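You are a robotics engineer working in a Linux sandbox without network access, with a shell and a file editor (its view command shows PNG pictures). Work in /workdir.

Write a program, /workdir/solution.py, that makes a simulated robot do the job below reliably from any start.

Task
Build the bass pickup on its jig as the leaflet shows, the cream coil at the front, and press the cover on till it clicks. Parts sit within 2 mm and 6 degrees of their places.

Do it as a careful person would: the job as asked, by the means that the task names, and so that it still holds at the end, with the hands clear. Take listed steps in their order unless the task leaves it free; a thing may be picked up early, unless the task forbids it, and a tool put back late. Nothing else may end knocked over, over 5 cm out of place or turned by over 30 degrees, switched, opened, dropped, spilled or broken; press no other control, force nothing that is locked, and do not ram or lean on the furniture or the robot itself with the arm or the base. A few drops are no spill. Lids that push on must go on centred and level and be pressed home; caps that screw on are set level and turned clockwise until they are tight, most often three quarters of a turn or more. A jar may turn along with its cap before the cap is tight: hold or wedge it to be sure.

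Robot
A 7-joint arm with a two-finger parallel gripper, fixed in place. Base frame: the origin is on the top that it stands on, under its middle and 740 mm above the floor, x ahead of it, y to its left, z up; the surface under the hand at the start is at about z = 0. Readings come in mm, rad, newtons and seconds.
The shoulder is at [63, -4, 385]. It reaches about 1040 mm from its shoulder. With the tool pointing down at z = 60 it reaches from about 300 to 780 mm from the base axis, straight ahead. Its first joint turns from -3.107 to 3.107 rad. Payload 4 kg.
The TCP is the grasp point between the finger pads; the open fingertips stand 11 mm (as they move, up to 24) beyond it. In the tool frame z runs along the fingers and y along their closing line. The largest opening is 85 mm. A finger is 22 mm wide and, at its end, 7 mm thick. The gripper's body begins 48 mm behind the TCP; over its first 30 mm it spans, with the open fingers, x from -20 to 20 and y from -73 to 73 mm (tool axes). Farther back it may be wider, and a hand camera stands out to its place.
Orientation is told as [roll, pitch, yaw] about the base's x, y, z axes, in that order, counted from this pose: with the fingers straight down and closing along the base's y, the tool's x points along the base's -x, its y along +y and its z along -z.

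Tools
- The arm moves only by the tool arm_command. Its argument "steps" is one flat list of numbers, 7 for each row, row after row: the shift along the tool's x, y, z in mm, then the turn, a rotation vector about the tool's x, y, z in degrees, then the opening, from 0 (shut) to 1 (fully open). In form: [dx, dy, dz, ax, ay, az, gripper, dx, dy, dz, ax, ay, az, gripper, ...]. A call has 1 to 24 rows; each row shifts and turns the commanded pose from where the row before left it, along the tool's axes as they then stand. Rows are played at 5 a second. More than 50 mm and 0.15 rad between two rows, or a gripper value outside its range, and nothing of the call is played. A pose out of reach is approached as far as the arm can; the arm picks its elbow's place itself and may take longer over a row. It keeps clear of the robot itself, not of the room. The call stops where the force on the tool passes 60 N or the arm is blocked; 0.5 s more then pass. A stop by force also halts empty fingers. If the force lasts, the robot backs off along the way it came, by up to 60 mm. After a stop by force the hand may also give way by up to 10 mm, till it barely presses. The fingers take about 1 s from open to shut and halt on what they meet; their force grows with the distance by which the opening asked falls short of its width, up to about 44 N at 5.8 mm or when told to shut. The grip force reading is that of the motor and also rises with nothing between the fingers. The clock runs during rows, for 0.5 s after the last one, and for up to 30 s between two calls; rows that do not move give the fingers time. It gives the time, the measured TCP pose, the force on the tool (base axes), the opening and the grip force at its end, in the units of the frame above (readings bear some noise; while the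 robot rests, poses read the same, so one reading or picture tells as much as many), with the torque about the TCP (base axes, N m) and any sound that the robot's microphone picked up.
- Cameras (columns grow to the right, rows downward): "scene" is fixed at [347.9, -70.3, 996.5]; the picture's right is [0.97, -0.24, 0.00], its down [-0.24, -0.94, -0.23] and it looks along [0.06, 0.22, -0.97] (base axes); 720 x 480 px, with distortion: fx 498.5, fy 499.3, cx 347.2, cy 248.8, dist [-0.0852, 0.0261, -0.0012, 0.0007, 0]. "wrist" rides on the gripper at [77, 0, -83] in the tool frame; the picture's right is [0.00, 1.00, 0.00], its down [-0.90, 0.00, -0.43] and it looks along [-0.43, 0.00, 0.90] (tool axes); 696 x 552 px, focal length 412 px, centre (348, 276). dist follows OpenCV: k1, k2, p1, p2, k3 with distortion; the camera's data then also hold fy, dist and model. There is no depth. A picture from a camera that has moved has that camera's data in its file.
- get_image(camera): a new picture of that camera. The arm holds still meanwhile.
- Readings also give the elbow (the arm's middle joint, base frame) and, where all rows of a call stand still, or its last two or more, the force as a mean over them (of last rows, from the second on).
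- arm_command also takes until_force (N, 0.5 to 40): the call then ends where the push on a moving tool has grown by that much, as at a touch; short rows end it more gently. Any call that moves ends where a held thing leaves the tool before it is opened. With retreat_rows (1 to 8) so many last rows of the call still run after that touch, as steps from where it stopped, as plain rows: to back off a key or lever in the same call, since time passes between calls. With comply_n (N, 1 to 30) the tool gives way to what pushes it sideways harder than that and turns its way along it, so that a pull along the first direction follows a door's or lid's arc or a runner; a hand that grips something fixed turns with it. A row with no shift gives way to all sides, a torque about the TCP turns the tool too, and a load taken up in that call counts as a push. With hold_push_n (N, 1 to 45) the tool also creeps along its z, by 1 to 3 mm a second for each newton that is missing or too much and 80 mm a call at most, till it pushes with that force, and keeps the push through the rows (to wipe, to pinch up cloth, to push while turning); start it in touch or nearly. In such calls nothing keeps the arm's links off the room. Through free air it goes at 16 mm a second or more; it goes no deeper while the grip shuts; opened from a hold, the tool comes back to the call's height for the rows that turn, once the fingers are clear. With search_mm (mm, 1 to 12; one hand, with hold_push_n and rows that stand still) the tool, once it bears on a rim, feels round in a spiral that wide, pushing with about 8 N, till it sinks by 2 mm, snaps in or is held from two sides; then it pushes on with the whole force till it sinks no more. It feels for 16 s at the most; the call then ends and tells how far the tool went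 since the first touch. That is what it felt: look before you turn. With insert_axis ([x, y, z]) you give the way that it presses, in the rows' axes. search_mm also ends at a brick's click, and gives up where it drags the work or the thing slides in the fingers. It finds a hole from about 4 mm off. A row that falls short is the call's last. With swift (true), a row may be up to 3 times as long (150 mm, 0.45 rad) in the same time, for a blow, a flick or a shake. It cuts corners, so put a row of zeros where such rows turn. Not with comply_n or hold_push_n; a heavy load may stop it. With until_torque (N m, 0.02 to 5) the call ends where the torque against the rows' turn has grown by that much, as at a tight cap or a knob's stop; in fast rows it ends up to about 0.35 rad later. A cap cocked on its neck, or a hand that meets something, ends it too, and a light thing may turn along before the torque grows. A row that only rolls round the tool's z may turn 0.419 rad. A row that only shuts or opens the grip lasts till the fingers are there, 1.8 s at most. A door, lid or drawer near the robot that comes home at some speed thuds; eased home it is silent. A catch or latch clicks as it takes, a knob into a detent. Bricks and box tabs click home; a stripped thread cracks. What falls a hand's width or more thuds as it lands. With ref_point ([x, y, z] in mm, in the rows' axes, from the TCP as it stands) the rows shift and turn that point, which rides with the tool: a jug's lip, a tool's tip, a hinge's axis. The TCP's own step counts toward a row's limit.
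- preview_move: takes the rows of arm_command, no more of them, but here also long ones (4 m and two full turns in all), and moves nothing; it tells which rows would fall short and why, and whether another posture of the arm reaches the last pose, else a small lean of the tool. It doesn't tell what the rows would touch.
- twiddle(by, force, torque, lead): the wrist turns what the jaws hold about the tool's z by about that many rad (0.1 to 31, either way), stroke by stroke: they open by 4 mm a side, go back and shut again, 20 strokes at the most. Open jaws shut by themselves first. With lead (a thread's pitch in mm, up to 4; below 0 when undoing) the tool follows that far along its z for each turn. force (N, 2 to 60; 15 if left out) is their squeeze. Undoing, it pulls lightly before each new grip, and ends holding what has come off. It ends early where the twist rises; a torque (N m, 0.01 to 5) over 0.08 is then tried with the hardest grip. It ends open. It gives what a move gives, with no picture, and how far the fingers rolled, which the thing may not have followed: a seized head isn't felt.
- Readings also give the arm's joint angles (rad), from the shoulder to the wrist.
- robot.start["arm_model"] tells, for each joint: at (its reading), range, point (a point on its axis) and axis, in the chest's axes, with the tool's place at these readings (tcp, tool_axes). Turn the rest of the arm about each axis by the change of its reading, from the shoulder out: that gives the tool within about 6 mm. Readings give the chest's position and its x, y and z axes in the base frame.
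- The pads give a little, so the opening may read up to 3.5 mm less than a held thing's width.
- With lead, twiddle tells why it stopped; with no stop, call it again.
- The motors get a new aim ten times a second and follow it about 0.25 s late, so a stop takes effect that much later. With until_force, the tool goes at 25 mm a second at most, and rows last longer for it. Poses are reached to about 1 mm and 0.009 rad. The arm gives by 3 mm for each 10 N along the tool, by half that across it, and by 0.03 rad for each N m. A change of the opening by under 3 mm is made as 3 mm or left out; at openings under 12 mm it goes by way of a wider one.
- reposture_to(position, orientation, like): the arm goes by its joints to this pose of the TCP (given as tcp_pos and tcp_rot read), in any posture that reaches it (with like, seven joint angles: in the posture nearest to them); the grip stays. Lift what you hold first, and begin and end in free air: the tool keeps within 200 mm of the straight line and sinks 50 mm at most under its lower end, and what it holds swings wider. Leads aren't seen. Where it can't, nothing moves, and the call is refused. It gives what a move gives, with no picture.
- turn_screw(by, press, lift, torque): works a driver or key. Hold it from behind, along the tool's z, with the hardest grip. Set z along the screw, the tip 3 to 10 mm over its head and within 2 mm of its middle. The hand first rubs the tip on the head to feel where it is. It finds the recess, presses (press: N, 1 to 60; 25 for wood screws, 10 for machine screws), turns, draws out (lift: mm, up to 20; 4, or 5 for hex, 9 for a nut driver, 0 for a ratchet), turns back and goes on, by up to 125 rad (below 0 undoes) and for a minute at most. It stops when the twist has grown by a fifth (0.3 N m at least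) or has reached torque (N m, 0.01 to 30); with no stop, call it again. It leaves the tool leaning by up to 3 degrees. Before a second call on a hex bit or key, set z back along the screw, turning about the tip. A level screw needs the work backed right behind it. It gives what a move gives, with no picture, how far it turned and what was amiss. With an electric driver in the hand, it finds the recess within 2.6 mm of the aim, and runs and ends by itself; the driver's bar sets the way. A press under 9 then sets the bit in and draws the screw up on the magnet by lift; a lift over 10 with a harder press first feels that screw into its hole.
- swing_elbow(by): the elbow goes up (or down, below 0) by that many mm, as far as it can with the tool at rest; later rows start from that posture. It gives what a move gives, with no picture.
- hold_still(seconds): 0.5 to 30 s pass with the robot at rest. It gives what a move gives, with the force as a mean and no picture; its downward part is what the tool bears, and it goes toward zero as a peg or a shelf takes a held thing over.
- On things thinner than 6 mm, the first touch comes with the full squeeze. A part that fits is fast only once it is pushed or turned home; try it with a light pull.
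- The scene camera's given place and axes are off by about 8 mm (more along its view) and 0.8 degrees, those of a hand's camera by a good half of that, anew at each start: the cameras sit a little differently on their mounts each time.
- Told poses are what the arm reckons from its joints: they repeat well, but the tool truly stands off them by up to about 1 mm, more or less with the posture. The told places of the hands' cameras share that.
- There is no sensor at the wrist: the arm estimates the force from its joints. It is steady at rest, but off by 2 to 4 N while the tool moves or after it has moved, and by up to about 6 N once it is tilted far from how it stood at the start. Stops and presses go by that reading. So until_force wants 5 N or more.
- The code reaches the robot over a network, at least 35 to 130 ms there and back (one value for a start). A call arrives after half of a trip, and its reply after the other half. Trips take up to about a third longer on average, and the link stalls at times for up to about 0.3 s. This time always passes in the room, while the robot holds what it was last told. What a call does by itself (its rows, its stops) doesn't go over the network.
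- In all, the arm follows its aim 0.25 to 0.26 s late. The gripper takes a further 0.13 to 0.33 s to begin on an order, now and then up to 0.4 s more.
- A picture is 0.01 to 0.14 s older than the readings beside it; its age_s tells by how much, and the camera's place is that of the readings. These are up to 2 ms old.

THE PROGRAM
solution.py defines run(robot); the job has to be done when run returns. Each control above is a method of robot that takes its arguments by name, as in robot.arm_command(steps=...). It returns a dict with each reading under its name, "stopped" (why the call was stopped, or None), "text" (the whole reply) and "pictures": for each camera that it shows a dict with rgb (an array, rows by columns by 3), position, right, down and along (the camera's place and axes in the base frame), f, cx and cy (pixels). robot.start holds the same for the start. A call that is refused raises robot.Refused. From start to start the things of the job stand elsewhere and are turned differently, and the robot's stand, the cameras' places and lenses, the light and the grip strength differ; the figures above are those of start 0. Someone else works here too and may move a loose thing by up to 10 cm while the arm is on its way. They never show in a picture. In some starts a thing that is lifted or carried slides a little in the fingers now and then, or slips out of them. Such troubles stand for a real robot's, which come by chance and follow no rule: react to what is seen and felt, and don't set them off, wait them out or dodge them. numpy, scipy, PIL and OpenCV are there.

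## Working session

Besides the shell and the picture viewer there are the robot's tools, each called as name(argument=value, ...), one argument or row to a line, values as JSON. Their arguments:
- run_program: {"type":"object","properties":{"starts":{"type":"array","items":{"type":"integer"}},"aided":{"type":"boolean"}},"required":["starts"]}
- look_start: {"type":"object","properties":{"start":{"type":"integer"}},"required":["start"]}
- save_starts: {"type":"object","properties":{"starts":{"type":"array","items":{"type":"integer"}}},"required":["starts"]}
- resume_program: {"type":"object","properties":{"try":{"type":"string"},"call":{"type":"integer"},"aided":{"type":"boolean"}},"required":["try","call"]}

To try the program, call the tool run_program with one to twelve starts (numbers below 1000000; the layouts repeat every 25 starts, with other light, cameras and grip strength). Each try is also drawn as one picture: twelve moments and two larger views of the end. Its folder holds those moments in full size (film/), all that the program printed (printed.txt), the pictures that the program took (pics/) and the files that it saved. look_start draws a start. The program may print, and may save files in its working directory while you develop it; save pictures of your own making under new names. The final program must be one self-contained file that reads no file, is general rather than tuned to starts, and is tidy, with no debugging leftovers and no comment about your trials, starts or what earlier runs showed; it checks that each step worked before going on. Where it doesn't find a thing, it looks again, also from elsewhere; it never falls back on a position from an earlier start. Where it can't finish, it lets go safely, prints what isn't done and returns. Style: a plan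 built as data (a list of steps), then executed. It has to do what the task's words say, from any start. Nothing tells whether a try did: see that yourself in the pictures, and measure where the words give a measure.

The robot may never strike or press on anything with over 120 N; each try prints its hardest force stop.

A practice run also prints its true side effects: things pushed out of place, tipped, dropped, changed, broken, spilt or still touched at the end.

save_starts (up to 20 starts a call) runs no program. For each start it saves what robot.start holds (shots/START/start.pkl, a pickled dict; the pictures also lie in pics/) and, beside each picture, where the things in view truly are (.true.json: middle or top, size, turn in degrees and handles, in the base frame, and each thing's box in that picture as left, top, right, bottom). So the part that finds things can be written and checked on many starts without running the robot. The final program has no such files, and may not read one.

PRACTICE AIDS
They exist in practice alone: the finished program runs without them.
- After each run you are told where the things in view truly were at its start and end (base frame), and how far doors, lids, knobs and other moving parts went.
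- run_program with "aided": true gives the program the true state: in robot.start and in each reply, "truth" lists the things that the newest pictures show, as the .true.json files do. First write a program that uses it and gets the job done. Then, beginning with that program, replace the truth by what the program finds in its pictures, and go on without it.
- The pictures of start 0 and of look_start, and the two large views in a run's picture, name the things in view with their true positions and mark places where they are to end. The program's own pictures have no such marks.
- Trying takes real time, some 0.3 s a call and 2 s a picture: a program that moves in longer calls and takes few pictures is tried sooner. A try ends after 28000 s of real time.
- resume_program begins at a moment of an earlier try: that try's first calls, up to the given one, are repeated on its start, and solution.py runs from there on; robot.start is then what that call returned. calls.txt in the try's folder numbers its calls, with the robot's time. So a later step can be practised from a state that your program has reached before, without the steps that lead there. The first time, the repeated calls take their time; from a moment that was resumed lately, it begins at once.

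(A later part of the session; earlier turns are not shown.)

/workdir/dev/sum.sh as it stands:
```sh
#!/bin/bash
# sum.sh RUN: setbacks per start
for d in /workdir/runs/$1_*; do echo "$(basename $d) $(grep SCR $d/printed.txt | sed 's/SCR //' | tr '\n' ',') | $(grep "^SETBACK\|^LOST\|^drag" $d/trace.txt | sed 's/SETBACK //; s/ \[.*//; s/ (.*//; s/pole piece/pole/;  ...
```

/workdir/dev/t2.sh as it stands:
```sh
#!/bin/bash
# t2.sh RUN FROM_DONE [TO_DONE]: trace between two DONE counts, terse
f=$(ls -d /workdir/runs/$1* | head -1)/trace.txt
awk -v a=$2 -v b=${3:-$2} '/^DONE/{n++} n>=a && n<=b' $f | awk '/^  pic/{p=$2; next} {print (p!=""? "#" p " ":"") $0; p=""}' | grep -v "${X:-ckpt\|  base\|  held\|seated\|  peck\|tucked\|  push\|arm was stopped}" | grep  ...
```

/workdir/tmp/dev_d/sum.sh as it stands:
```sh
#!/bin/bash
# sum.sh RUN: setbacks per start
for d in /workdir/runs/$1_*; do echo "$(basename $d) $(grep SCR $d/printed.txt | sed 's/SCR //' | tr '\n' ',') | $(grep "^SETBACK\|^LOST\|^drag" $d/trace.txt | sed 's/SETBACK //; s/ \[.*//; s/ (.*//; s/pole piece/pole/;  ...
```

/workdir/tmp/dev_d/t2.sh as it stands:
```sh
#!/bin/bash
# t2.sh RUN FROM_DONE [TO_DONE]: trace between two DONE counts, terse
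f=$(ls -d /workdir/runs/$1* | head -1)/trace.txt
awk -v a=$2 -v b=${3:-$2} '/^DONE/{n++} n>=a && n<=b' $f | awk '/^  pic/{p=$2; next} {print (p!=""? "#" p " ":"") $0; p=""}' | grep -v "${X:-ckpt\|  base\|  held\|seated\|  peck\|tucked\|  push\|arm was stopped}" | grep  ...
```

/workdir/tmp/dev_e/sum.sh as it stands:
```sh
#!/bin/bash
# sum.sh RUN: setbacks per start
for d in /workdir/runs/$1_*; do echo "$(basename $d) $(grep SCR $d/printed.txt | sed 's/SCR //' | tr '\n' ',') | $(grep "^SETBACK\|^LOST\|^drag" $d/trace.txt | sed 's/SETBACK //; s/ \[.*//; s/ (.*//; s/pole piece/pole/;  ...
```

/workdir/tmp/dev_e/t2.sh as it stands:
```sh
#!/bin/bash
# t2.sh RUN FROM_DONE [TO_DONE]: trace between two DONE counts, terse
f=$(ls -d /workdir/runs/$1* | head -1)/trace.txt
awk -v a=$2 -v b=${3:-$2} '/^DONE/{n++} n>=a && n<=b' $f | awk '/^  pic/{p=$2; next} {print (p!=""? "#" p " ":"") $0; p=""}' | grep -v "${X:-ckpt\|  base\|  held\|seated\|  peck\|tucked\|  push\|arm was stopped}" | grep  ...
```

run_program(
  starts=[288,289,290,291,292,293,294,295,296,297,298,299],
)

```text
start 288: the program ran to its end; ended at 644 s after 315 calls; force stops 0; side effects: none; picture: runs/066_start288/film.png
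truly, at the start (base frame, mm): pickup base plate middle [581.0, -469.0, 10.0], turned -89.0 degrees; ceramic bar middle [442.0, -294.0, 5.0], turned -29.0 degrees; maple spacer middle [508.0, -97.0, 14.0], turned -47.0 degrees; cream coil middle [756.0, -286.0, 6.0], turned -45.0 degrees; maple spacer middle [558.0, -50.0, 14.0], turned -47.0 degrees; black coil middle [599.0, -138.0, 6.0], turned -151.0 degrees; pole piece middle [377.0, -198.0, 12.0], turned 50.0 degrees; pole piece middle [454.0, -93.0, 12.0], turned 76.0 degrees; pole piece middle [377.0, -288.0, 12.0], turned 59.0 degrees; pole piece middle [459.0, -255.0, 12.0], turned -151.0 degrees; pole piece middle [687.0, -213.0, 12.0], turned -53.0 degrees; pole piece middle [658.0, -188.0, 12.0], turned -14.0 degrees; pole piece middle [528.0, -344.0, 12.0], turned 104.0 degrees; pole piece middle [710.0, -192.0, 12.0], turned 78.0 degrees; pickup cover middle [722.0, -387.0, 12.0], turned -59.0 degrees; thumb screw middle [323.0, -104.0, 20.0], turned -45.0 degrees
truly, at the end (base frame, mm): pickup base plate middle [601.0, -276.0, 36.0], turned -45.0 degrees; ceramic bar middle [601.0, -276.0, 34.0], turned -45.0 degrees; cream coil middle [593.0, -284.0, 45.0], turned -45.0 degrees; black coil middle [610.0, -267.0, 45.0], turned 135.0 degrees; pole piece middle [616.0, -274.0, 41.0], turned 64.0 degrees; pole piece middle [603.0, -261.0, 41.0], turned 34.0 degrees; pole piece middle [589.0, -247.0, 41.0], turned 87.0 degrees; pole piece middle [613.0, -304.0, 41.0], turned 169.0 degrees; pole piece middle [600.0, -291.0, 41.0], turned -58.0 degrees; pole piece middle [586.0, -278.0, 41.0], turned 0.0 degrees; pole piece middle [573.0, -264.0, 41.0], turned 129.0 degrees; pole piece middle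 [630.0, -288.0, 41.0], turned -56.0 degrees; pickup cover middle [601.0, -276.0, 41.0], turned -45.0 degrees; pole block middle [455.0, -173.0, 8.0], turned -45.0 degrees; slotted block middle [533.0, -74.0, 6.0], turned -47.0 degrees; leaflet middle [779.0, -43.0, 133.0], turned -55.0 degrees
The pickup is built.

start 289: the program ran to its end; ended at 539 s after 261 calls; force stops 0; side effects: none; picture: runs/066_start289/film.png
truly, at the start (base frame, mm): pickup base plate middle [601.0, -437.0, 10.0], turned 47.0 degrees; ceramic bar middle [506.0, -393.0, 5.0], turned -117.0 degrees; maple spacer middle [567.0, -128.0, 14.0], turned -33.0 degrees; cream coil middle [876.0, -329.0, 6.0], turned 87.0 degrees; maple spacer middle [604.0, -71.0, 14.0], turned -33.0 degrees; black coil middle [717.0, -201.0, 6.0], turned -117.0 degrees; pole piece middle [461.0, -360.0, 12.0], turned 78.0 degrees; pole piece middle [417.0, -272.0, 12.0], turned -107.0 degrees; pole piece middle [497.0, -300.0, 12.0], turned 104.0 degrees; pole piece middle [349.0, -246.0, 12.0], turned 149.0 degrees; pole piece middle [775.0, -303.0, 12.0], turned -99.0 degrees; pole piece middle [627.0, -184.0, 12.0], turned -27.0 degrees; pole piece middle [670.0, -161.0, 12.0], turned -91.0 degrees; pole piece middle [559.0, -358.0, 12.0], turned -79.0 degrees; pickup cover middle [765.0, -395.0, 12.0], turned -50.0 degrees; leaflet middle [469.0, 243.0, 133.0], turned -45.0 degrees
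truly, at the end (base frame, mm): pickup base plate middle [637.0, -311.0, 36.0], turned 135.0 degrees; ceramic bar middle [637.0, -312.0, 34.0], turned -45.0 degrees; cream coil middle [628.0, -320.0, 45.0], turned 135.0 degrees; black coil middle [644.0, -303.0, 45.0], turned 135.0 degrees; pole piece middle [638.0, -296.0, 41.0], turned 109.0 degrees; pole piece middle [651.0, -310.0, 41.0], turned -82.0 degrees; pole piece middle [635.0, -326.0, 41.0], turned 150.0 degrees; pole piece middle [665.0, -323.0, 41.0], turned -144.0 degrees; pole piece middle [648.0, -340.0, 41.0], turned -124.0 degrees; pole piece middle [622.0, -313.0, 41.0], turned -30.0 degrees; pole piece middle [625.0, -283.0, 41.0], turned -93.0 degrees; pole piece middle [608.0, -299.0, 41.0], turned -52.0 degrees; pickup cover middle [637.0, -311.0, 41.0], turned -45.0 degrees; pole block middle [491.0, -208.0, 8.0], turned -45.0 degrees; slotted block middle [585.0, -99.0, 6.0], turned -33.0 degrees; plate block middle [725.0, -470.0, 8.0], turned -45.0 degrees
The pickup is built.

start 290: the program ran to its end; ended at 537 s after 258 calls; force stops 0; side effects: none; picture: runs/066_start290/film.png
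truly, at the start (base frame, mm): pickup base plate middle [477.0, -260.0, 21.0], turned 39.0 degrees; ceramic bar middle [646.0, -123.0, 5.0], turned -43.0 degrees; maple spacer middle [519.0, -109.0, 14.0], turned -41.0 degrees; cream coil middle [785.0, -277.0, 6.0], turned -55.0 degrees; maple spacer middle [564.0, -58.0, 14.0], turned -41.0 degrees; black coil middle [692.0, -222.0, 6.0], turned 130.0 degrees; pole piece middle [284.0, -285.0, 12.0], turned 159.0 degrees; pole piece middle [668.0, -258.0, 12.0], turned 98.0 degrees; pole piece middle [422.0, -340.0, 12.0], turned -7.0 degrees; pole piece middle [494.0, 35.0, 12.0], turned -127.0 degrees; pole piece middle [719.0, -506.0, 12.0], turned 127.0 degrees; pole piece middle [581.0, -379.0, 12.0], turned 78.0 degrees; pole piece middle [371.0, -306.0, 12.0], turned -42.0 degrees; pole piece middle [734.0, -199.0, 12.0], turned -64.0 degrees; pickup cover middle [760.0, -374.0, 12.0], turned -49.0 degrees; slotted block middle [542.0, -84.0, 6.0], turned -41.0 degrees
truly, at the end (base frame, mm): pickup base plate middle [601.0, -276.0, 36.0], turned 135.0 degrees; ceramic bar middle [601.0, -277.0, 34.0], turned -45.0 degrees; cream coil middle [593.0, -284.0, 45.0], turned -45.0 degrees; black coil middle [610.0, -268.0, 45.0], turned 134.0 degrees; pole piece middle [616.0, -274.0, 41.0], turned -164.0 degrees; pole piece middle [573.0, -264.0, 41.0], turned 114.0 degrees; pole piece middle [613.0, -304.0, 41.0], turned 13.0 degrees; pole piece middle [629.0, -288.0, 41.0], turned -134.0 degrees; pole piece middle [603.0, -261.0, 41.0], turned 79.0 degrees; pole piece middle [586.0, -278.0, 41.0], turned 112.0 degrees; pole piece middle [589.0, -247.0, 41.0], turned -25.0 degrees; pole piece middle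 [600.0, -291.0, 41.0], turned -56.0 degrees; pickup cover middle [601.0, -276.0, 41.0], turned -45.0 degrees; pole block middle [455.0, -172.0, 8.0], turned -45.0 degrees; slotted block middle [542.0, -84.0, 6.0], turned -41.0 degrees; plate block middle [689.0, -435.0, 8.0], turned -45.0 degrees
The pickup is built.

start 291: the program ran to its end; ended at 577 s after 271 calls; force stops 0; side effects: none; picture: runs/066_start291/film.png
truly, at the start (base frame, mm): pickup base plate middle [523.0, -327.0, 16.0], turned 159.0 degrees; ceramic bar middle [769.0, -247.0, 5.0], turned 151.0 degrees; maple spacer middle [491.0, -119.0, 14.0], turned -43.0 degrees; cream coil middle [841.0, -328.0, 6.0], turned -169.0 degrees; maple spacer middle [537.0, -69.0, 14.0], turned -43.0 degrees; black coil middle [657.0, -202.0, 6.0], turned 87.0 degrees; pole piece middle [494.0, 30.0, 12.0], turned -22.0 degrees; pole piece middle [718.0, -270.0, 12.0], turned -94.0 degrees; pole piece middle [515.0, 1.0, 12.0], turned 143.0 degrees; pole piece middle [567.0, -167.0, 12.0], turned -27.0 degrees; pole piece middle [446.0, -400.0, 12.0], turned 27.0 degrees; pole piece middle [413.0, -247.0, 12.0], turned -31.0 degrees; pole piece middle [623.0, -128.0, 12.0], turned -108.0 degrees; pole piece middle [616.0, -37.0, 12.0], turned 8.0 degrees; pickup cover middle [737.0, -376.0, 12.0], turned -62.0 degrees
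truly, at the end (base frame, mm): pickup base plate middle [601.0, -276.0, 36.0], turned -45.0 degrees; ceramic bar middle [601.0, -276.0, 34.0], turned 135.0 degrees; cream coil middle [593.0, -285.0, 45.0], turned 135.0 degrees; black coil middle [609.0, -268.0, 45.0], turned 134.0 degrees; pole piece middle [630.0, -288.0, 41.0], turned -33.0 degrees; pole piece middle [586.0, -277.0, 41.0], turned -101.0 degrees; pole piece middle [616.0, -274.0, 41.0], turned 136.0 degrees; pole piece middle [573.0, -264.0, 41.0], turned -4.0 degrees; pole piece middle [589.0, -247.0, 41.0], turned 60.0 degrees; pole piece middle [613.0, -304.0, 41.0], turned -15.0 degrees; pole piece middle [600.0, -291.0, 41.0], turned -125.0 degrees; pole piece middle [603.0, -261.0, 41.0], turned -7.0 degrees; pickup cover middle [601.0, -276.0, 41.0], turned -45.0 degrees; pole block middle [455.0, -173.0, 8.0], turned -45.0 degrees; slotted block middle [514.0, -94.0, 6.0], turned -43.0 degrees; plate block middle [689.0, -435.0, 8.0], turned -45.0 degrees
The pickup is built.

start 292: the program ran to its end; ended at 603 s after 291 calls; force stops 0; side effects: none; picture: runs/066_start292/film.png
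truly, at the start (base frame, mm): pickup base plate middle [620.0, -435.0, 10.0], turned -34.0 degrees; ceramic bar middle [626.0, -129.0, 5.0], turned -150.0 degrees; maple spacer middle [519.0, -115.0, 14.0], turned -45.0 degrees; cream coil middle [769.0, -292.0, 6.0], turned 147.0 degrees; maple spacer middle [567.0, -66.0, 14.0], turned -45.0 degrees; black coil middle [677.0, -171.0, 6.0], turned -171.0 degrees; pole piece middle [507.0, -348.0, 12.0], turned -50.0 degrees; pole piece middle [360.0, -301.0, 12.0], turned 44.0 degrees; pole piece middle [443.0, -264.0, 12.0], turned 165.0 degrees; pole piece middle [533.0, 13.0, 12.0], turned -79.0 degrees; pole piece middle [469.0, -283.0, 12.0], turned -150.0 degrees; pole piece middle [352.0, -253.0, 12.0], turned 160.0 degrees; pole piece middle [554.0, -101.0, 21.0], turned 140.0 degrees; pole piece middle [467.0, -338.0, 12.0], turned -52.0 degrees; pickup cover middle [769.0, -396.0, 12.0], turned -46.0 degrees; pole block middle [455.0, -173.0, 8.0], turned -45.0 degrees
truly, at the end (base frame, mm): pickup base plate middle [601.0, -276.0, 36.0], turned 135.0 degrees; ceramic bar middle [601.0, -276.0, 34.0], turned 135.0 degrees; cream coil middle [593.0, -284.0, 45.0], turned 135.0 degrees; black coil middle [609.0, -267.0, 45.0], turned 135.0 degrees; pole piece middle [573.0, -264.0, 41.0], turned -27.0 degrees; pole piece middle [603.0, -261.0, 41.0], turned 78.0 degrees; pole piece middle [613.0, -304.0, 41.0], turned 168.0 degrees; pole piece middle [630.0, -288.0, 41.0], turned -99.0 degrees; pole piece middle [586.0, -277.0, 41.0], turned -141.0 degrees; pole piece middle [616.0, -274.0, 41.0], turned 179.0 degrees; pole piece middle [590.0, -247.0, 41.0], turned 122.0 degrees; pole piece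 middle [600.0, -291.0, 41.0], turned -27.0 degrees; pickup cover middle [601.0, -276.0, 41.0], turned -45.0 degrees; pole block middle [455.0, -173.0, 8.0], turned -45.0 degrees; slotted block middle [543.0, -91.0, 6.0], turned -45.0 degrees; plate block middle [711.0, -449.0, 8.0], turned -54.0 degrees
The pickup is built.

start 293: the program ran to its end; ended at 532 s after 256 calls; force stops 0; side effects: none; picture: runs/066_start293/film.png
truly, at the start (base frame, mm): pickup base plate middle [689.0, -494.0, 21.0], turned 162.0 degrees; ceramic bar middle [594.0, -173.0, 5.0], turned 155.0 degrees; maple spacer middle [513.0, -118.0, 14.0], turned -44.0 degrees; cream coil middle [787.0, -294.0, 6.0], turned -31.0 degrees; maple spacer middle [561.0, -69.0, 14.0], turned -44.0 degrees; black coil middle [687.0, -228.0, 6.0], turned -42.0 degrees; pole piece middle [676.0, -162.0, 12.0], turned 19.0 degrees; pole piece middle [373.0, -193.0, 12.0], turned 34.0 degrees; pole piece middle [682.0, -249.0, 12.0], turned 83.0 degrees; pole piece middle [713.0, -154.0, 12.0], turned -11.0 degrees; pole piece middle [728.0, -207.0, 12.0], turned 175.0 degrees; pole piece middle [606.0, -432.0, 12.0], turned 117.0 degrees; pole piece middle [436.0, -322.0, 12.0], turned -158.0 degrees; pole piece middle [658.0, -95.0, 12.0], turned -116.0 degrees; pickup cover middle [727.0, -356.0, 12.0], turned -44.0 degrees; slotted block middle [537.0, -94.0, 6.0], turned -44.0 degrees
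truly, at the end (base frame, mm): pickup base plate middle [601.0, -276.0, 36.0], turned -45.0 degrees; ceramic bar middle [601.0, -276.0, 34.0], turned 135.0 degrees; cream coil middle [593.0, -284.0, 45.0], turned -45.0 degrees; black coil middle [609.0, -268.0, 45.0], turned -45.0 degrees; pole piece middle [586.0, -277.0, 41.0], turned 19.0 degrees; pole piece middle [629.0, -288.0, 41.0], turned 34.0 degrees; pole piece middle [572.0, -264.0, 41.0], turned 79.0 degrees; pole piece middle [589.0, -248.0, 41.0], turned -13.0 degrees; pole piece middle [599.0, -291.0, 41.0], turned 171.0 degrees; pole piece middle [613.0, -304.0, 41.0], turned 148.0 degrees; pole piece middle [602.0, -261.0, 41.0], turned -146.0 degrees; pole piece middle [616.0, -274.0, 41.0], turned -112.0 degrees; pickup cover middle [601.0, -276.0, 41.0], turned -45.0 degrees; pole block middle [455.0, -173.0, 8.0], turned -45.0 degrees; slotted block middle [537.0, -94.0, 6.0], turned -45.0 degrees; plate block middle [703.0, -460.0, 8.0], turned -37.0 degrees
The pickup is built.

start 294: the program ran to its end; ended at 568 s after 272 calls; force stops 0; side effects: none; picture: runs/066_start294/film.png
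truly, at the start (base frame, mm): pickup base plate middle [855.0, -357.0, 20.0], turned 111.0 degrees; ceramic bar middle [426.0, -311.0, 5.0], turned -179.0 degrees; maple spacer middle [511.0, -118.0, 14.0], turned -44.0 degrees; cream coil middle [839.0, -310.0, 6.0], turned -65.0 degrees; maple spacer middle [559.0, -70.0, 14.0], turned -44.0 degrees; black coil middle [734.0, -253.0, 6.0], turned -55.0 degrees; pole piece middle [730.0, -174.0, 12.0], turned -44.0 degrees; pole piece middle [483.0, -344.0, 12.0], turned 166.0 degrees; pole piece middle [704.0, -139.0, 12.0], turned 103.0 degrees; pole piece middle [690.0, -190.0, 12.0], turned 64.0 degrees; pole piece middle [358.0, -263.0, 12.0], turned 40.0 degrees; pole piece middle [626.0, -151.0, 12.0], turned -28.0 degrees; pole piece middle [520.0, -365.0, 12.0], turned 163.0 degrees; pole piece middle [650.0, -187.0, 12.0], turned -102.0 degrees; pickup cover middle [745.0, -394.0, 12.0], turned -53.0 degrees; thumb screw middle [323.0, -104.0, 20.0], turned -45.0 degrees
truly, at the end (base frame, mm): pickup base plate middle [601.0, -276.0, 36.0], turned 135.0 degrees; ceramic bar middle [601.0, -277.0, 34.0], turned 135.0 degrees; cream coil middle [593.0, -284.0, 45.0], turned -45.0 degrees; black coil middle [610.0, -268.0, 45.0], turned -45.0 degrees; pole piece middle [603.0, -261.0, 41.0], turned -52.0 degrees; pole piece middle [590.0, -248.0, 41.0], turned -166.0 degrees; pole piece middle [616.0, -275.0, 41.0], turned 103.0 degrees; pole piece middle [600.0, -291.0, 41.0], turned 60.0 degrees; pole piece middle [630.0, -288.0, 41.0], turned 56.0 degrees; pole piece middle [613.0, -305.0, 41.0], turned -30.0 degrees; pole piece middle [586.0, -278.0, 41.0], turned -167.0 degrees; pole piece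 middle [573.0, -264.0, 41.0], turned -93.0 degrees; pickup cover middle [601.0, -276.0, 41.0], turned -45.0 degrees; pole block middle [455.0, -173.0, 8.0], turned -45.0 degrees; slotted block middle [535.0, -94.0, 6.0], turned -44.0 degrees; plate block middle [689.0, -435.0, 8.0], turned -45.0 degrees
The pickup is built.

start 295: the program ran to its end; ended at 719 s after 349 calls; force stops 0; side effects: none; picture: runs/066_start295/film.png
truly, at the start (base frame, mm): pickup base plate middle [87.0, -468.0, 10.0], turned -102.0 degrees; ceramic bar middle [352.0, -431.0, 5.0], turned 167.0 degrees; maple spacer middle [264.0, -327.0, 14.0], turned -92.0 degrees; cream coil middle [396.0, -708.0, 6.0], turned -114.0 degrees; maple spacer middle [332.0, -330.0, 14.0], turned -92.0 degrees; black coil middle [319.0, -579.0, 6.0], turned 92.0 degrees; pole piece middle [19.0, -283.0, 12.0], turned 166.0 degrees; pole piece middle [387.0, -314.0, 12.0], turned 78.0 degrees; pole piece middle [392.0, -514.0, 12.0], turned -158.0 degrees; pole piece middle [96.0, -338.0, 12.0], turned -121.0 degrees; pole piece middle [471.0, -318.0, 12.0], turned -42.0 degrees; pole piece middle [304.0, -623.0, 12.0], turned 65.0 degrees; pole piece middle [389.0, -556.0, 12.0], turned 57.0 degrees; pole piece middle [63.0, -657.0, 12.0], turned 177.0 degrees; pickup cover middle [305.0, -728.0, 12.0], turned -88.0 degrees; leaflet middle [504.0, -10.0, 133.0], turned -90.0 degrees
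truly, at the end (base frame, mm): pickup base plate middle [230.0, -520.0, 36.0], turned -90.0 degrees; ceramic bar middle [230.0, -521.0, 34.0], turned 90.0 degrees; cream coil middle [218.0, -520.0, 45.0], turned -90.0 degrees; black coil middle [242.0, -520.0, 45.0], turned 90.0 degrees; pole piece middle [242.0, -530.0, 41.0], turned -168.0 degrees; pole piece middle [242.0, -511.0, 41.0], turned 60.0 degrees; pole piece middle [218.0, -511.0, 41.0], turned -166.0 degrees; pole piece middle [242.0, -492.0, 41.0], turned -99.0 degrees; pole piece middle [242.0, -549.0, 41.0], turned -12.0 degrees; pole piece middle [218.0, -492.0, 41.0], turned 76.0 degrees; pole piece middle [218.0, -530.0, 41.0], turned 67.0 degrees; pole piece middle [218.0, -549.0, 41.0], turned -159.0 degrees; pickup cover middle [230.0, -520.0, 41.0], turned -90.0 degrees; pole block middle [200.0, -344.0, 8.0], turned -90.0 degrees; slotted block middle [298.0, -329.0, 6.0], turned -92.0 degrees; plate block middle [180.0, -695.0, 8.0], turned -90.0 degrees
The pickup is built.

start 296: the program ran to its end; ended at 524 s after 258 calls; force stops 0; side effects: none; picture: runs/066_start296/film.png
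truly, at the start (base frame, mm): pickup base plate middle [344.0, 501.0, 21.0], turned 20.0 degrees; ceramic bar middle [133.0, 641.0, 5.0], turned -166.0 degrees; maple spacer middle [-23.0, 382.0, 14.0], turned 46.0 degrees; cream coil middle [248.0, 667.0, 6.0], turned 140.0 degrees; maple spacer middle [-72.0, 429.0, 14.0], turned 46.0 degrees; black coil middle [45.0, 516.0, 6.0], turned 58.0 degrees; pole piece middle [222.0, 380.0, 12.0], turned 132.0 degrees; pole piece middle [191.0, 266.0, 12.0], turned 92.0 degrees; pole piece middle [24.0, 444.0, 12.0], turned 132.0 degrees; pole piece middle [45.0, 580.0, 12.0], turned 75.0 degrees; pole piece middle [185.0, 402.0, 12.0], turned -61.0 degrees; pole piece middle [85.0, 225.0, 12.0], turned -100.0 degrees; pole piece middle [-17.0, 338.0, 12.0], turned 33.0 degrees; pickup cover middle [191.0, 588.0, 12.0], turned -145.0 degrees; plate block middle [299.0, 523.0, 8.0], turned 10.0 degrees; pole block middle [31.0, 314.0, 8.0], turned 45.0 degrees
truly, at the end (base frame, mm): pickup base plate middle [135.0, 460.0, 36.0], turned 45.0 degrees; ceramic bar middle [134.0, 460.0, 34.0], turned -135.0 degrees; cream coil middle [143.0, 451.0, 45.0], turned 45.0 degrees; maple spacer middle [119.0, 475.0, 34.0], turned 45.0 degrees; black coil middle [126.0, 468.0, 45.0], turned 45.0 degrees; pole piece middle [150.0, 458.0, 41.0], turned 126.0 degrees; pole piece middle [133.0, 475.0, 41.0], turned 107.0 degrees; pole piece middle [136.0, 445.0, 41.0], turned 79.0 degrees; pole piece middle [163.0, 472.0, 41.0], turned 60.0 degrees; pole piece middle [123.0, 431.0, 41.0], turned -56.0 degrees; pole piece middle [147.0, 488.0, 41.0], turned -104.0 degrees; pole piece middle [106.0, 448.0, 41.0], turned -79.0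 degrees; pole piece middle [120.0, 461.0, 41.0], turned -34.0 degrees; pickup cover middle [135.0, 460.0, 41.0], turned -135.0 degrees; plate block middle [299.0, 523.0, 8.0], turned 10.0 degrees; pole block middle [31.0, 314.0, 8.0], turned 45.0 degrees
The pickup is built.

start 297: the program ran to its end; ended at 530 s after 260 calls; force stops 0; side effects: none; picture: runs/066_start297/film.png
truly, at the start (base frame, mm): pickup base plate middle [535.0, -421.0, 10.0], turned -121.0 degrees; ceramic bar middle [542.0, -120.0, 14.0], turned -45.0 degrees; maple spacer middle [518.0, -144.0, 14.0], turned -45.0 degrees; cream coil middle [849.0, -313.0, 6.0], turned -38.0 degrees; maple spacer middle [567.0, -97.0, 14.0], turned -45.0 degrees; black coil middle [684.0, -221.0, 6.0], turned -42.0 degrees; pole piece middle [495.0, -312.0, 12.0], turned 61.0 degrees; pole piece middle [665.0, -105.0, 12.0], turned 30.0 degrees; pole piece middle [600.0, -50.0, 12.0], turned -19.0 degrees; pole piece middle [654.0, -157.0, 12.0], turned 76.0 degrees; pole piece middle [713.0, -151.0, 12.0], turned 176.0 degrees; pole piece middle [731.0, -320.0, 12.0], turned -132.0 degrees; pole piece middle [604.0, -197.0, 12.0], turned -118.0 degrees; pole piece middle [734.0, -271.0, 12.0], turned -146.0 degrees; pickup cover middle [792.0, -368.0, 12.0], turned 165.0 degrees
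truly, at the end (base frame, mm): pickup base plate middle [601.0, -276.0, 36.0], turned -45.0 degrees; ceramic bar middle [601.0, -277.0, 34.0], turned -45.0 degrees; cream coil middle [593.0, -285.0, 45.0], turned -45.0 degrees; black coil middle [609.0, -268.0, 45.0], turned -45.0 degrees; pole piece middle [586.0, -278.0, 41.0], turned 86.0 degrees; pole piece middle [616.0, -274.0, 41.0], turned 12.0 degrees; pole piece middle [629.0, -288.0, 41.0], turned -32.0 degrees; pole piece middle [600.0, -291.0, 41.0], turned 56.0 degrees; pole piece middle [602.0, -261.0, 41.0], turned -179.0 degrees; pole piece middle [589.0, -247.0, 41.0], turned -123.0 degrees; pole piece middle [573.0, -264.0, 41.0], turned -171.0 degrees; pole piece middle [613.0, -305.0, 41.0], turned -144.0 degrees; pickup cover middle [601.0, -276.0, 41.0], turned 135.0 degrees; slotted block middle [542.0, -120.0, 6.0], turned -45.0 degrees; pole block middle [455.0, -173.0, 8.0], turned -45.0 degrees; plate block middle [689.0, -435.0, 8.0], turned -45.0 degrees
The pickup is built.

start 298: the program ran to its end; ended at 559 s after 276 calls; force stops 0; side effects: none; picture: runs/066_start298/film.png
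truly, at the start (base frame, mm): pickup base plate middle [537.0, -421.0, 10.0], turned -38.0 degrees; ceramic bar middle [483.0, -335.0, 5.0], turned -149.0 degrees; maple spacer middle [519.0, -115.0, 14.0], turned -45.0 degrees; cream coil middle [805.0, -314.0, 6.0], turned 101.0 degrees; maple spacer middle [567.0, -66.0, 14.0], turned -45.0 degrees; black coil middle [659.0, -148.0, 6.0], turned -52.0 degrees; pole piece middle [572.0, 22.0, 12.0], turned 105.0 degrees; pole piece middle [688.0, -211.0, 12.0], turned 49.0 degrees; pole piece middle [449.0, -255.0, 12.0], turned 105.0 degrees; pole piece middle [761.0, -265.0, 12.0], turned -148.0 degrees; pole piece middle [452.0, -85.0, 12.0], turned -60.0 degrees; pole piece middle [400.0, -335.0, 12.0], turned -152.0 degrees; pole piece middle [432.0, -327.0, 12.0], turned 165.0 degrees; pole piece middle [478.0, -467.0, 12.0], turned 126.0 degrees; pickup cover middle [770.0, -400.0, 12.0], turned -59.0 degrees; slotted block middle [543.0, -91.0, 6.0], turned -45.0 degrees
truly, at the end (base frame, mm): pickup base plate middle [601.0, -276.0, 36.0], turned -45.0 degrees; ceramic bar middle [601.0, -276.0, 34.0], turned 135.0 degrees; cream coil middle [593.0, -284.0, 45.0], turned 135.0 degrees; black coil middle [609.0, -267.0, 45.0], turned -45.0 degrees; pole piece middle [629.0, -288.0, 41.0], turned 79.0 degrees; pole piece middle [573.0, -264.0, 41.0], turned 58.0 degrees; pole piece middle [586.0, -278.0, 41.0], turned 100.0 degrees; pole piece middle [600.0, -291.0, 41.0], turned -138.0 degrees; pole piece middle [616.0, -274.0, 41.0], turned -79.0 degrees; pole piece middle [589.0, -247.0, 41.0], turned -126.0 degrees; pole piece middle [613.0, -304.0, 41.0], turned -164.0 degrees; pole piece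 middle [603.0, -261.0, 41.0], turned 148.0 degrees; pickup cover middle [601.0, -276.0, 41.0], turned -45.0 degrees; pole block middle [455.0, -173.0, 8.0], turned -45.0 degrees; slotted block middle [543.0, -91.0, 6.0], turned -45.0 degrees; plate block middle [689.0, -435.0, 8.0], turned -45.0 degrees
The pickup is built.

start 299: the program ran to its end; ended at 568 s after 275 calls; force stops 0; side effects: none; picture: runs/066_start299/film.png
truly, at the start (base frame, mm): pickup base plate middle [641.0, -496.0, 10.0], turned 156.0 degrees; ceramic bar middle [706.0, -192.0, 5.0], turned -127.0 degrees; maple spacer middle [519.0, -115.0, 14.0], turned -45.0 degrees; cream coil middle [811.0, -336.0, 6.0], turned -39.0 degrees; maple spacer middle [567.0, -66.0, 14.0], turned -45.0 degrees; black coil middle [635.0, -181.0, 6.0], turned -163.0 degrees; pole piece middle [639.0, -84.0, 12.0], turned -127.0 degrees; pole piece middle [697.0, -263.0, 12.0], turned -87.0 degrees; pole piece middle [290.0, -205.0, 12.0], turned -172.0 degrees; pole piece middle [571.0, -172.0, 12.0], turned 72.0 degrees; pole piece middle [603.0, -152.0, 12.0], turned -80.0 degrees; pole piece middle [524.0, 13.0, 12.0], turned 131.0 degrees; pole piece middle [756.0, -206.0, 12.0], turned -39.0 degrees; pole piece middle [580.0, -384.0, 12.0], turned 50.0 degrees; pickup cover middle [755.0, -368.0, 12.0], turned -51.0 degrees; leaflet middle [434.0, 278.0, 133.0], turned -45.0 degrees
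truly, at the end (base frame, mm): pickup base plate middle [601.0, -276.0, 36.0], turned -45.0 degrees; ceramic bar middle [601.0, -276.0, 34.0], turned 135.0 degrees; cream coil middle [593.0, -284.0, 45.0], turned -45.0 degrees; black coil middle [610.0, -267.0, 45.0], turned 135.0 degrees; pole piece middle [603.0, -261.0, 41.0], turned -143.0 degrees; pole piece middle [573.0, -264.0, 41.0], turned -81.0 degrees; pole piece middle [630.0, -288.0, 41.0], turned -144.0 degrees; pole piece middle [586.0, -277.0, 41.0], turned 108.0 degrees; pole piece middle [613.0, -304.0, 41.0], turned -78.0 degrees; pole piece middle [616.0, -274.0, 41.0], turned 102.0 degrees; pole piece middle [589.0, -247.0, 41.0], turned -27.0 degrees; pole piece middle [600.0, -291.0, 41.0], turned 75.0 degrees; pickup cover middle [601.0, -276.0, 41.0], turned -45.0 degrees; pole block middle [455.0, -173.0, 8.0], turned -45.0 degrees; slotted block middle [543.0, -91.0, 6.0], turned -45.0 degrees; plate block middle [689.0, -435.0, 8.0], turned -45.0 degrees
The pickup is built.
```

```bash
cd /workdir; W=400 dev/sum.sh 066; grep -h "^scene" runs/066*/trace.txt | cut -c19-24 | tr '\n' ' '
```

```text
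066_start288  | base plate is not where it was;arm was stopped on its way;LOST cream coil;arm was stopped on its way;LOST pole;
066_start289  | 
066_start290  | 
066_start291  | black coil is not where it was;
066_start292  | arm was stopped on its way;LOST cream coil;no way to grasp cream coil;drag cream coil;no way to grasp cream coil;
066_start293  | 
066_start294  | 
066_start295  | fingers missed bar;bar is not where it was;arm was stopped on its way;LOST spacer;arm was stopped on its way;LOST pole;fingers missed lying pole;lying pole is not where it was;fingers missed lying pole;
066_start296  | 
066_start297  | 
066_start298  | fingers missed base plate;base plate is not where it was;
066_start299  | arm was stopped on its way;LOST cream coil;
(0.777 (0.683 (0.560 (0.642 (0.753 (0.763 (0.747 (0.753 (0.803 (0.662 (0.701 (0.704 
```

```bash
cd /workdir; for r in 288 292 299; do echo == $r; S=. W=170 dev/t2.sh 066_start$r 4 4; done; grep -h "^LOST" runs/05[0-9]_*/trace.txt runs/06*/trace.txt | awk '{print $2,$3}' | sed 's/ \[.*//' | sort | uniq -c
```

```text
== 288
DONE spacer into the back channel 233.3 call 110
#37 again cream coil [((0.9), '(755.5 -285.6 0 | 0 0 134.6)', )]
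take cream coil tool (754.6 -284.6 27.6 | 0 8.0 134.6) 22.6 35 T
 shut (0.1 0 0.5 | 0.2 0 0) 22.3 35.6
 ! 116 247.3 stopped in row 7: the held thing left the tool [] {}
 short stopped in row 7: the held thing left the tool [ 2.4 -1.8 -14.14] [-0.2 1.3 0.4 0.5 -0.4 1.1 -0.31]
LOST cream coil [ 754.6 -284.6 46.3 ] [ 754.4 -283.4 71.5]
#42 again cream coil [((0.8), '(754.3 -285.0 -0.2 | 0 0 145.8)', ), ((0.3), '(746.3 -279.6 -0.2 | 0 0 145.8)', )]
take cream coil tool (753.2 -284.2 27.3 | 0 8.0 145.8) 22.6 35 T
 shut (0 0 0.1 | 0 0 0) 22.3 35.3
== 292
DONE spacer into the back channel 214.7 call 99
#32 again cream coil [((0.9), '(768.4 -292.3 -0.4 | 0 0 146.6)', )]
take cream coil tool (767.3 -291.5 27.1 | 0 8.0 146.6) 22.6 35 T
 shut (-0.1 0.5 0.2 | 0.1 0 0) 22.4 35.3
 ! 106 230.6 stopped in row 7: the held thing left the tool [] {}
 short stopped in row 7: the held thing left the tool [ 0.7 0.1 13.97] [-0.3 0.9 0.3 1.4 -0.3 0.6 -0.06]
LOST cream coil [ 694.9 -286.9 100. ] [ 592.4 -283.2 94.1]
!! no way to grasp the cream coil
drag cream coil (0 0 34.5 | 0 0 90.0) [24.7 13.1 0. ]
 dragged [25.4 11.3 0.23] [-1. -0.9 4.9]
!! no way to grasp the cream coil
#47 again cream coil [((0.9), '(696.4 -240.5 -0.2 | 0 0 148.0)', )]
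take cream coil tool (696.4 -240.5 26.0 | 0 0 148.0) 22.6 35 T
 shut (0.2 0.1 -0.1 | 0 0.1 0.1) 22.4 35.3
== 299
DONE spacer into the back channel 242.3 call 110
#34 again cream coil [((0.9), '(810.9 -336.0 0 | 0 0 141.0)', )]
take cream coil tool (796.4 -324.2 28.3 | 0 16.0 141.0) 22.6 30 T
 shut (0 0 0.3 | -0.1 0.1 0) 22.4 33.7
 ! 116 256.0 stopped in row 7: the held thing left the tool [] {}
 short stopped in row 7: the held thing left the tool [ 2.5 -1.9 -13.92] [-0.3 1.4 0 0.4 0 1.0 -0.33]
LOST cream coil [ 796.4 -324.2 47.03] [ 792.8 -321.1 71.5]
#39 again cream coil [((0.8), '(804.7 -335.3 -0.2 | 0 0 162.4)', ), ((0.4), '(795.6 -332.4 -0.2 | 0 0 162.4)', )]
take cream coil tool (794.5 -332.0 32.6 | 0 16.0 162.4) 22.6 27 T
 shut (-0.2 0.2 -0.2 | 0 0.1 0.2) 22.4 33.4
      3 bar
      1 base plate
      7 black coil
      3 cover
     10 cream coil
      1 lying pole
     20 pole piece
     12 spacer
```

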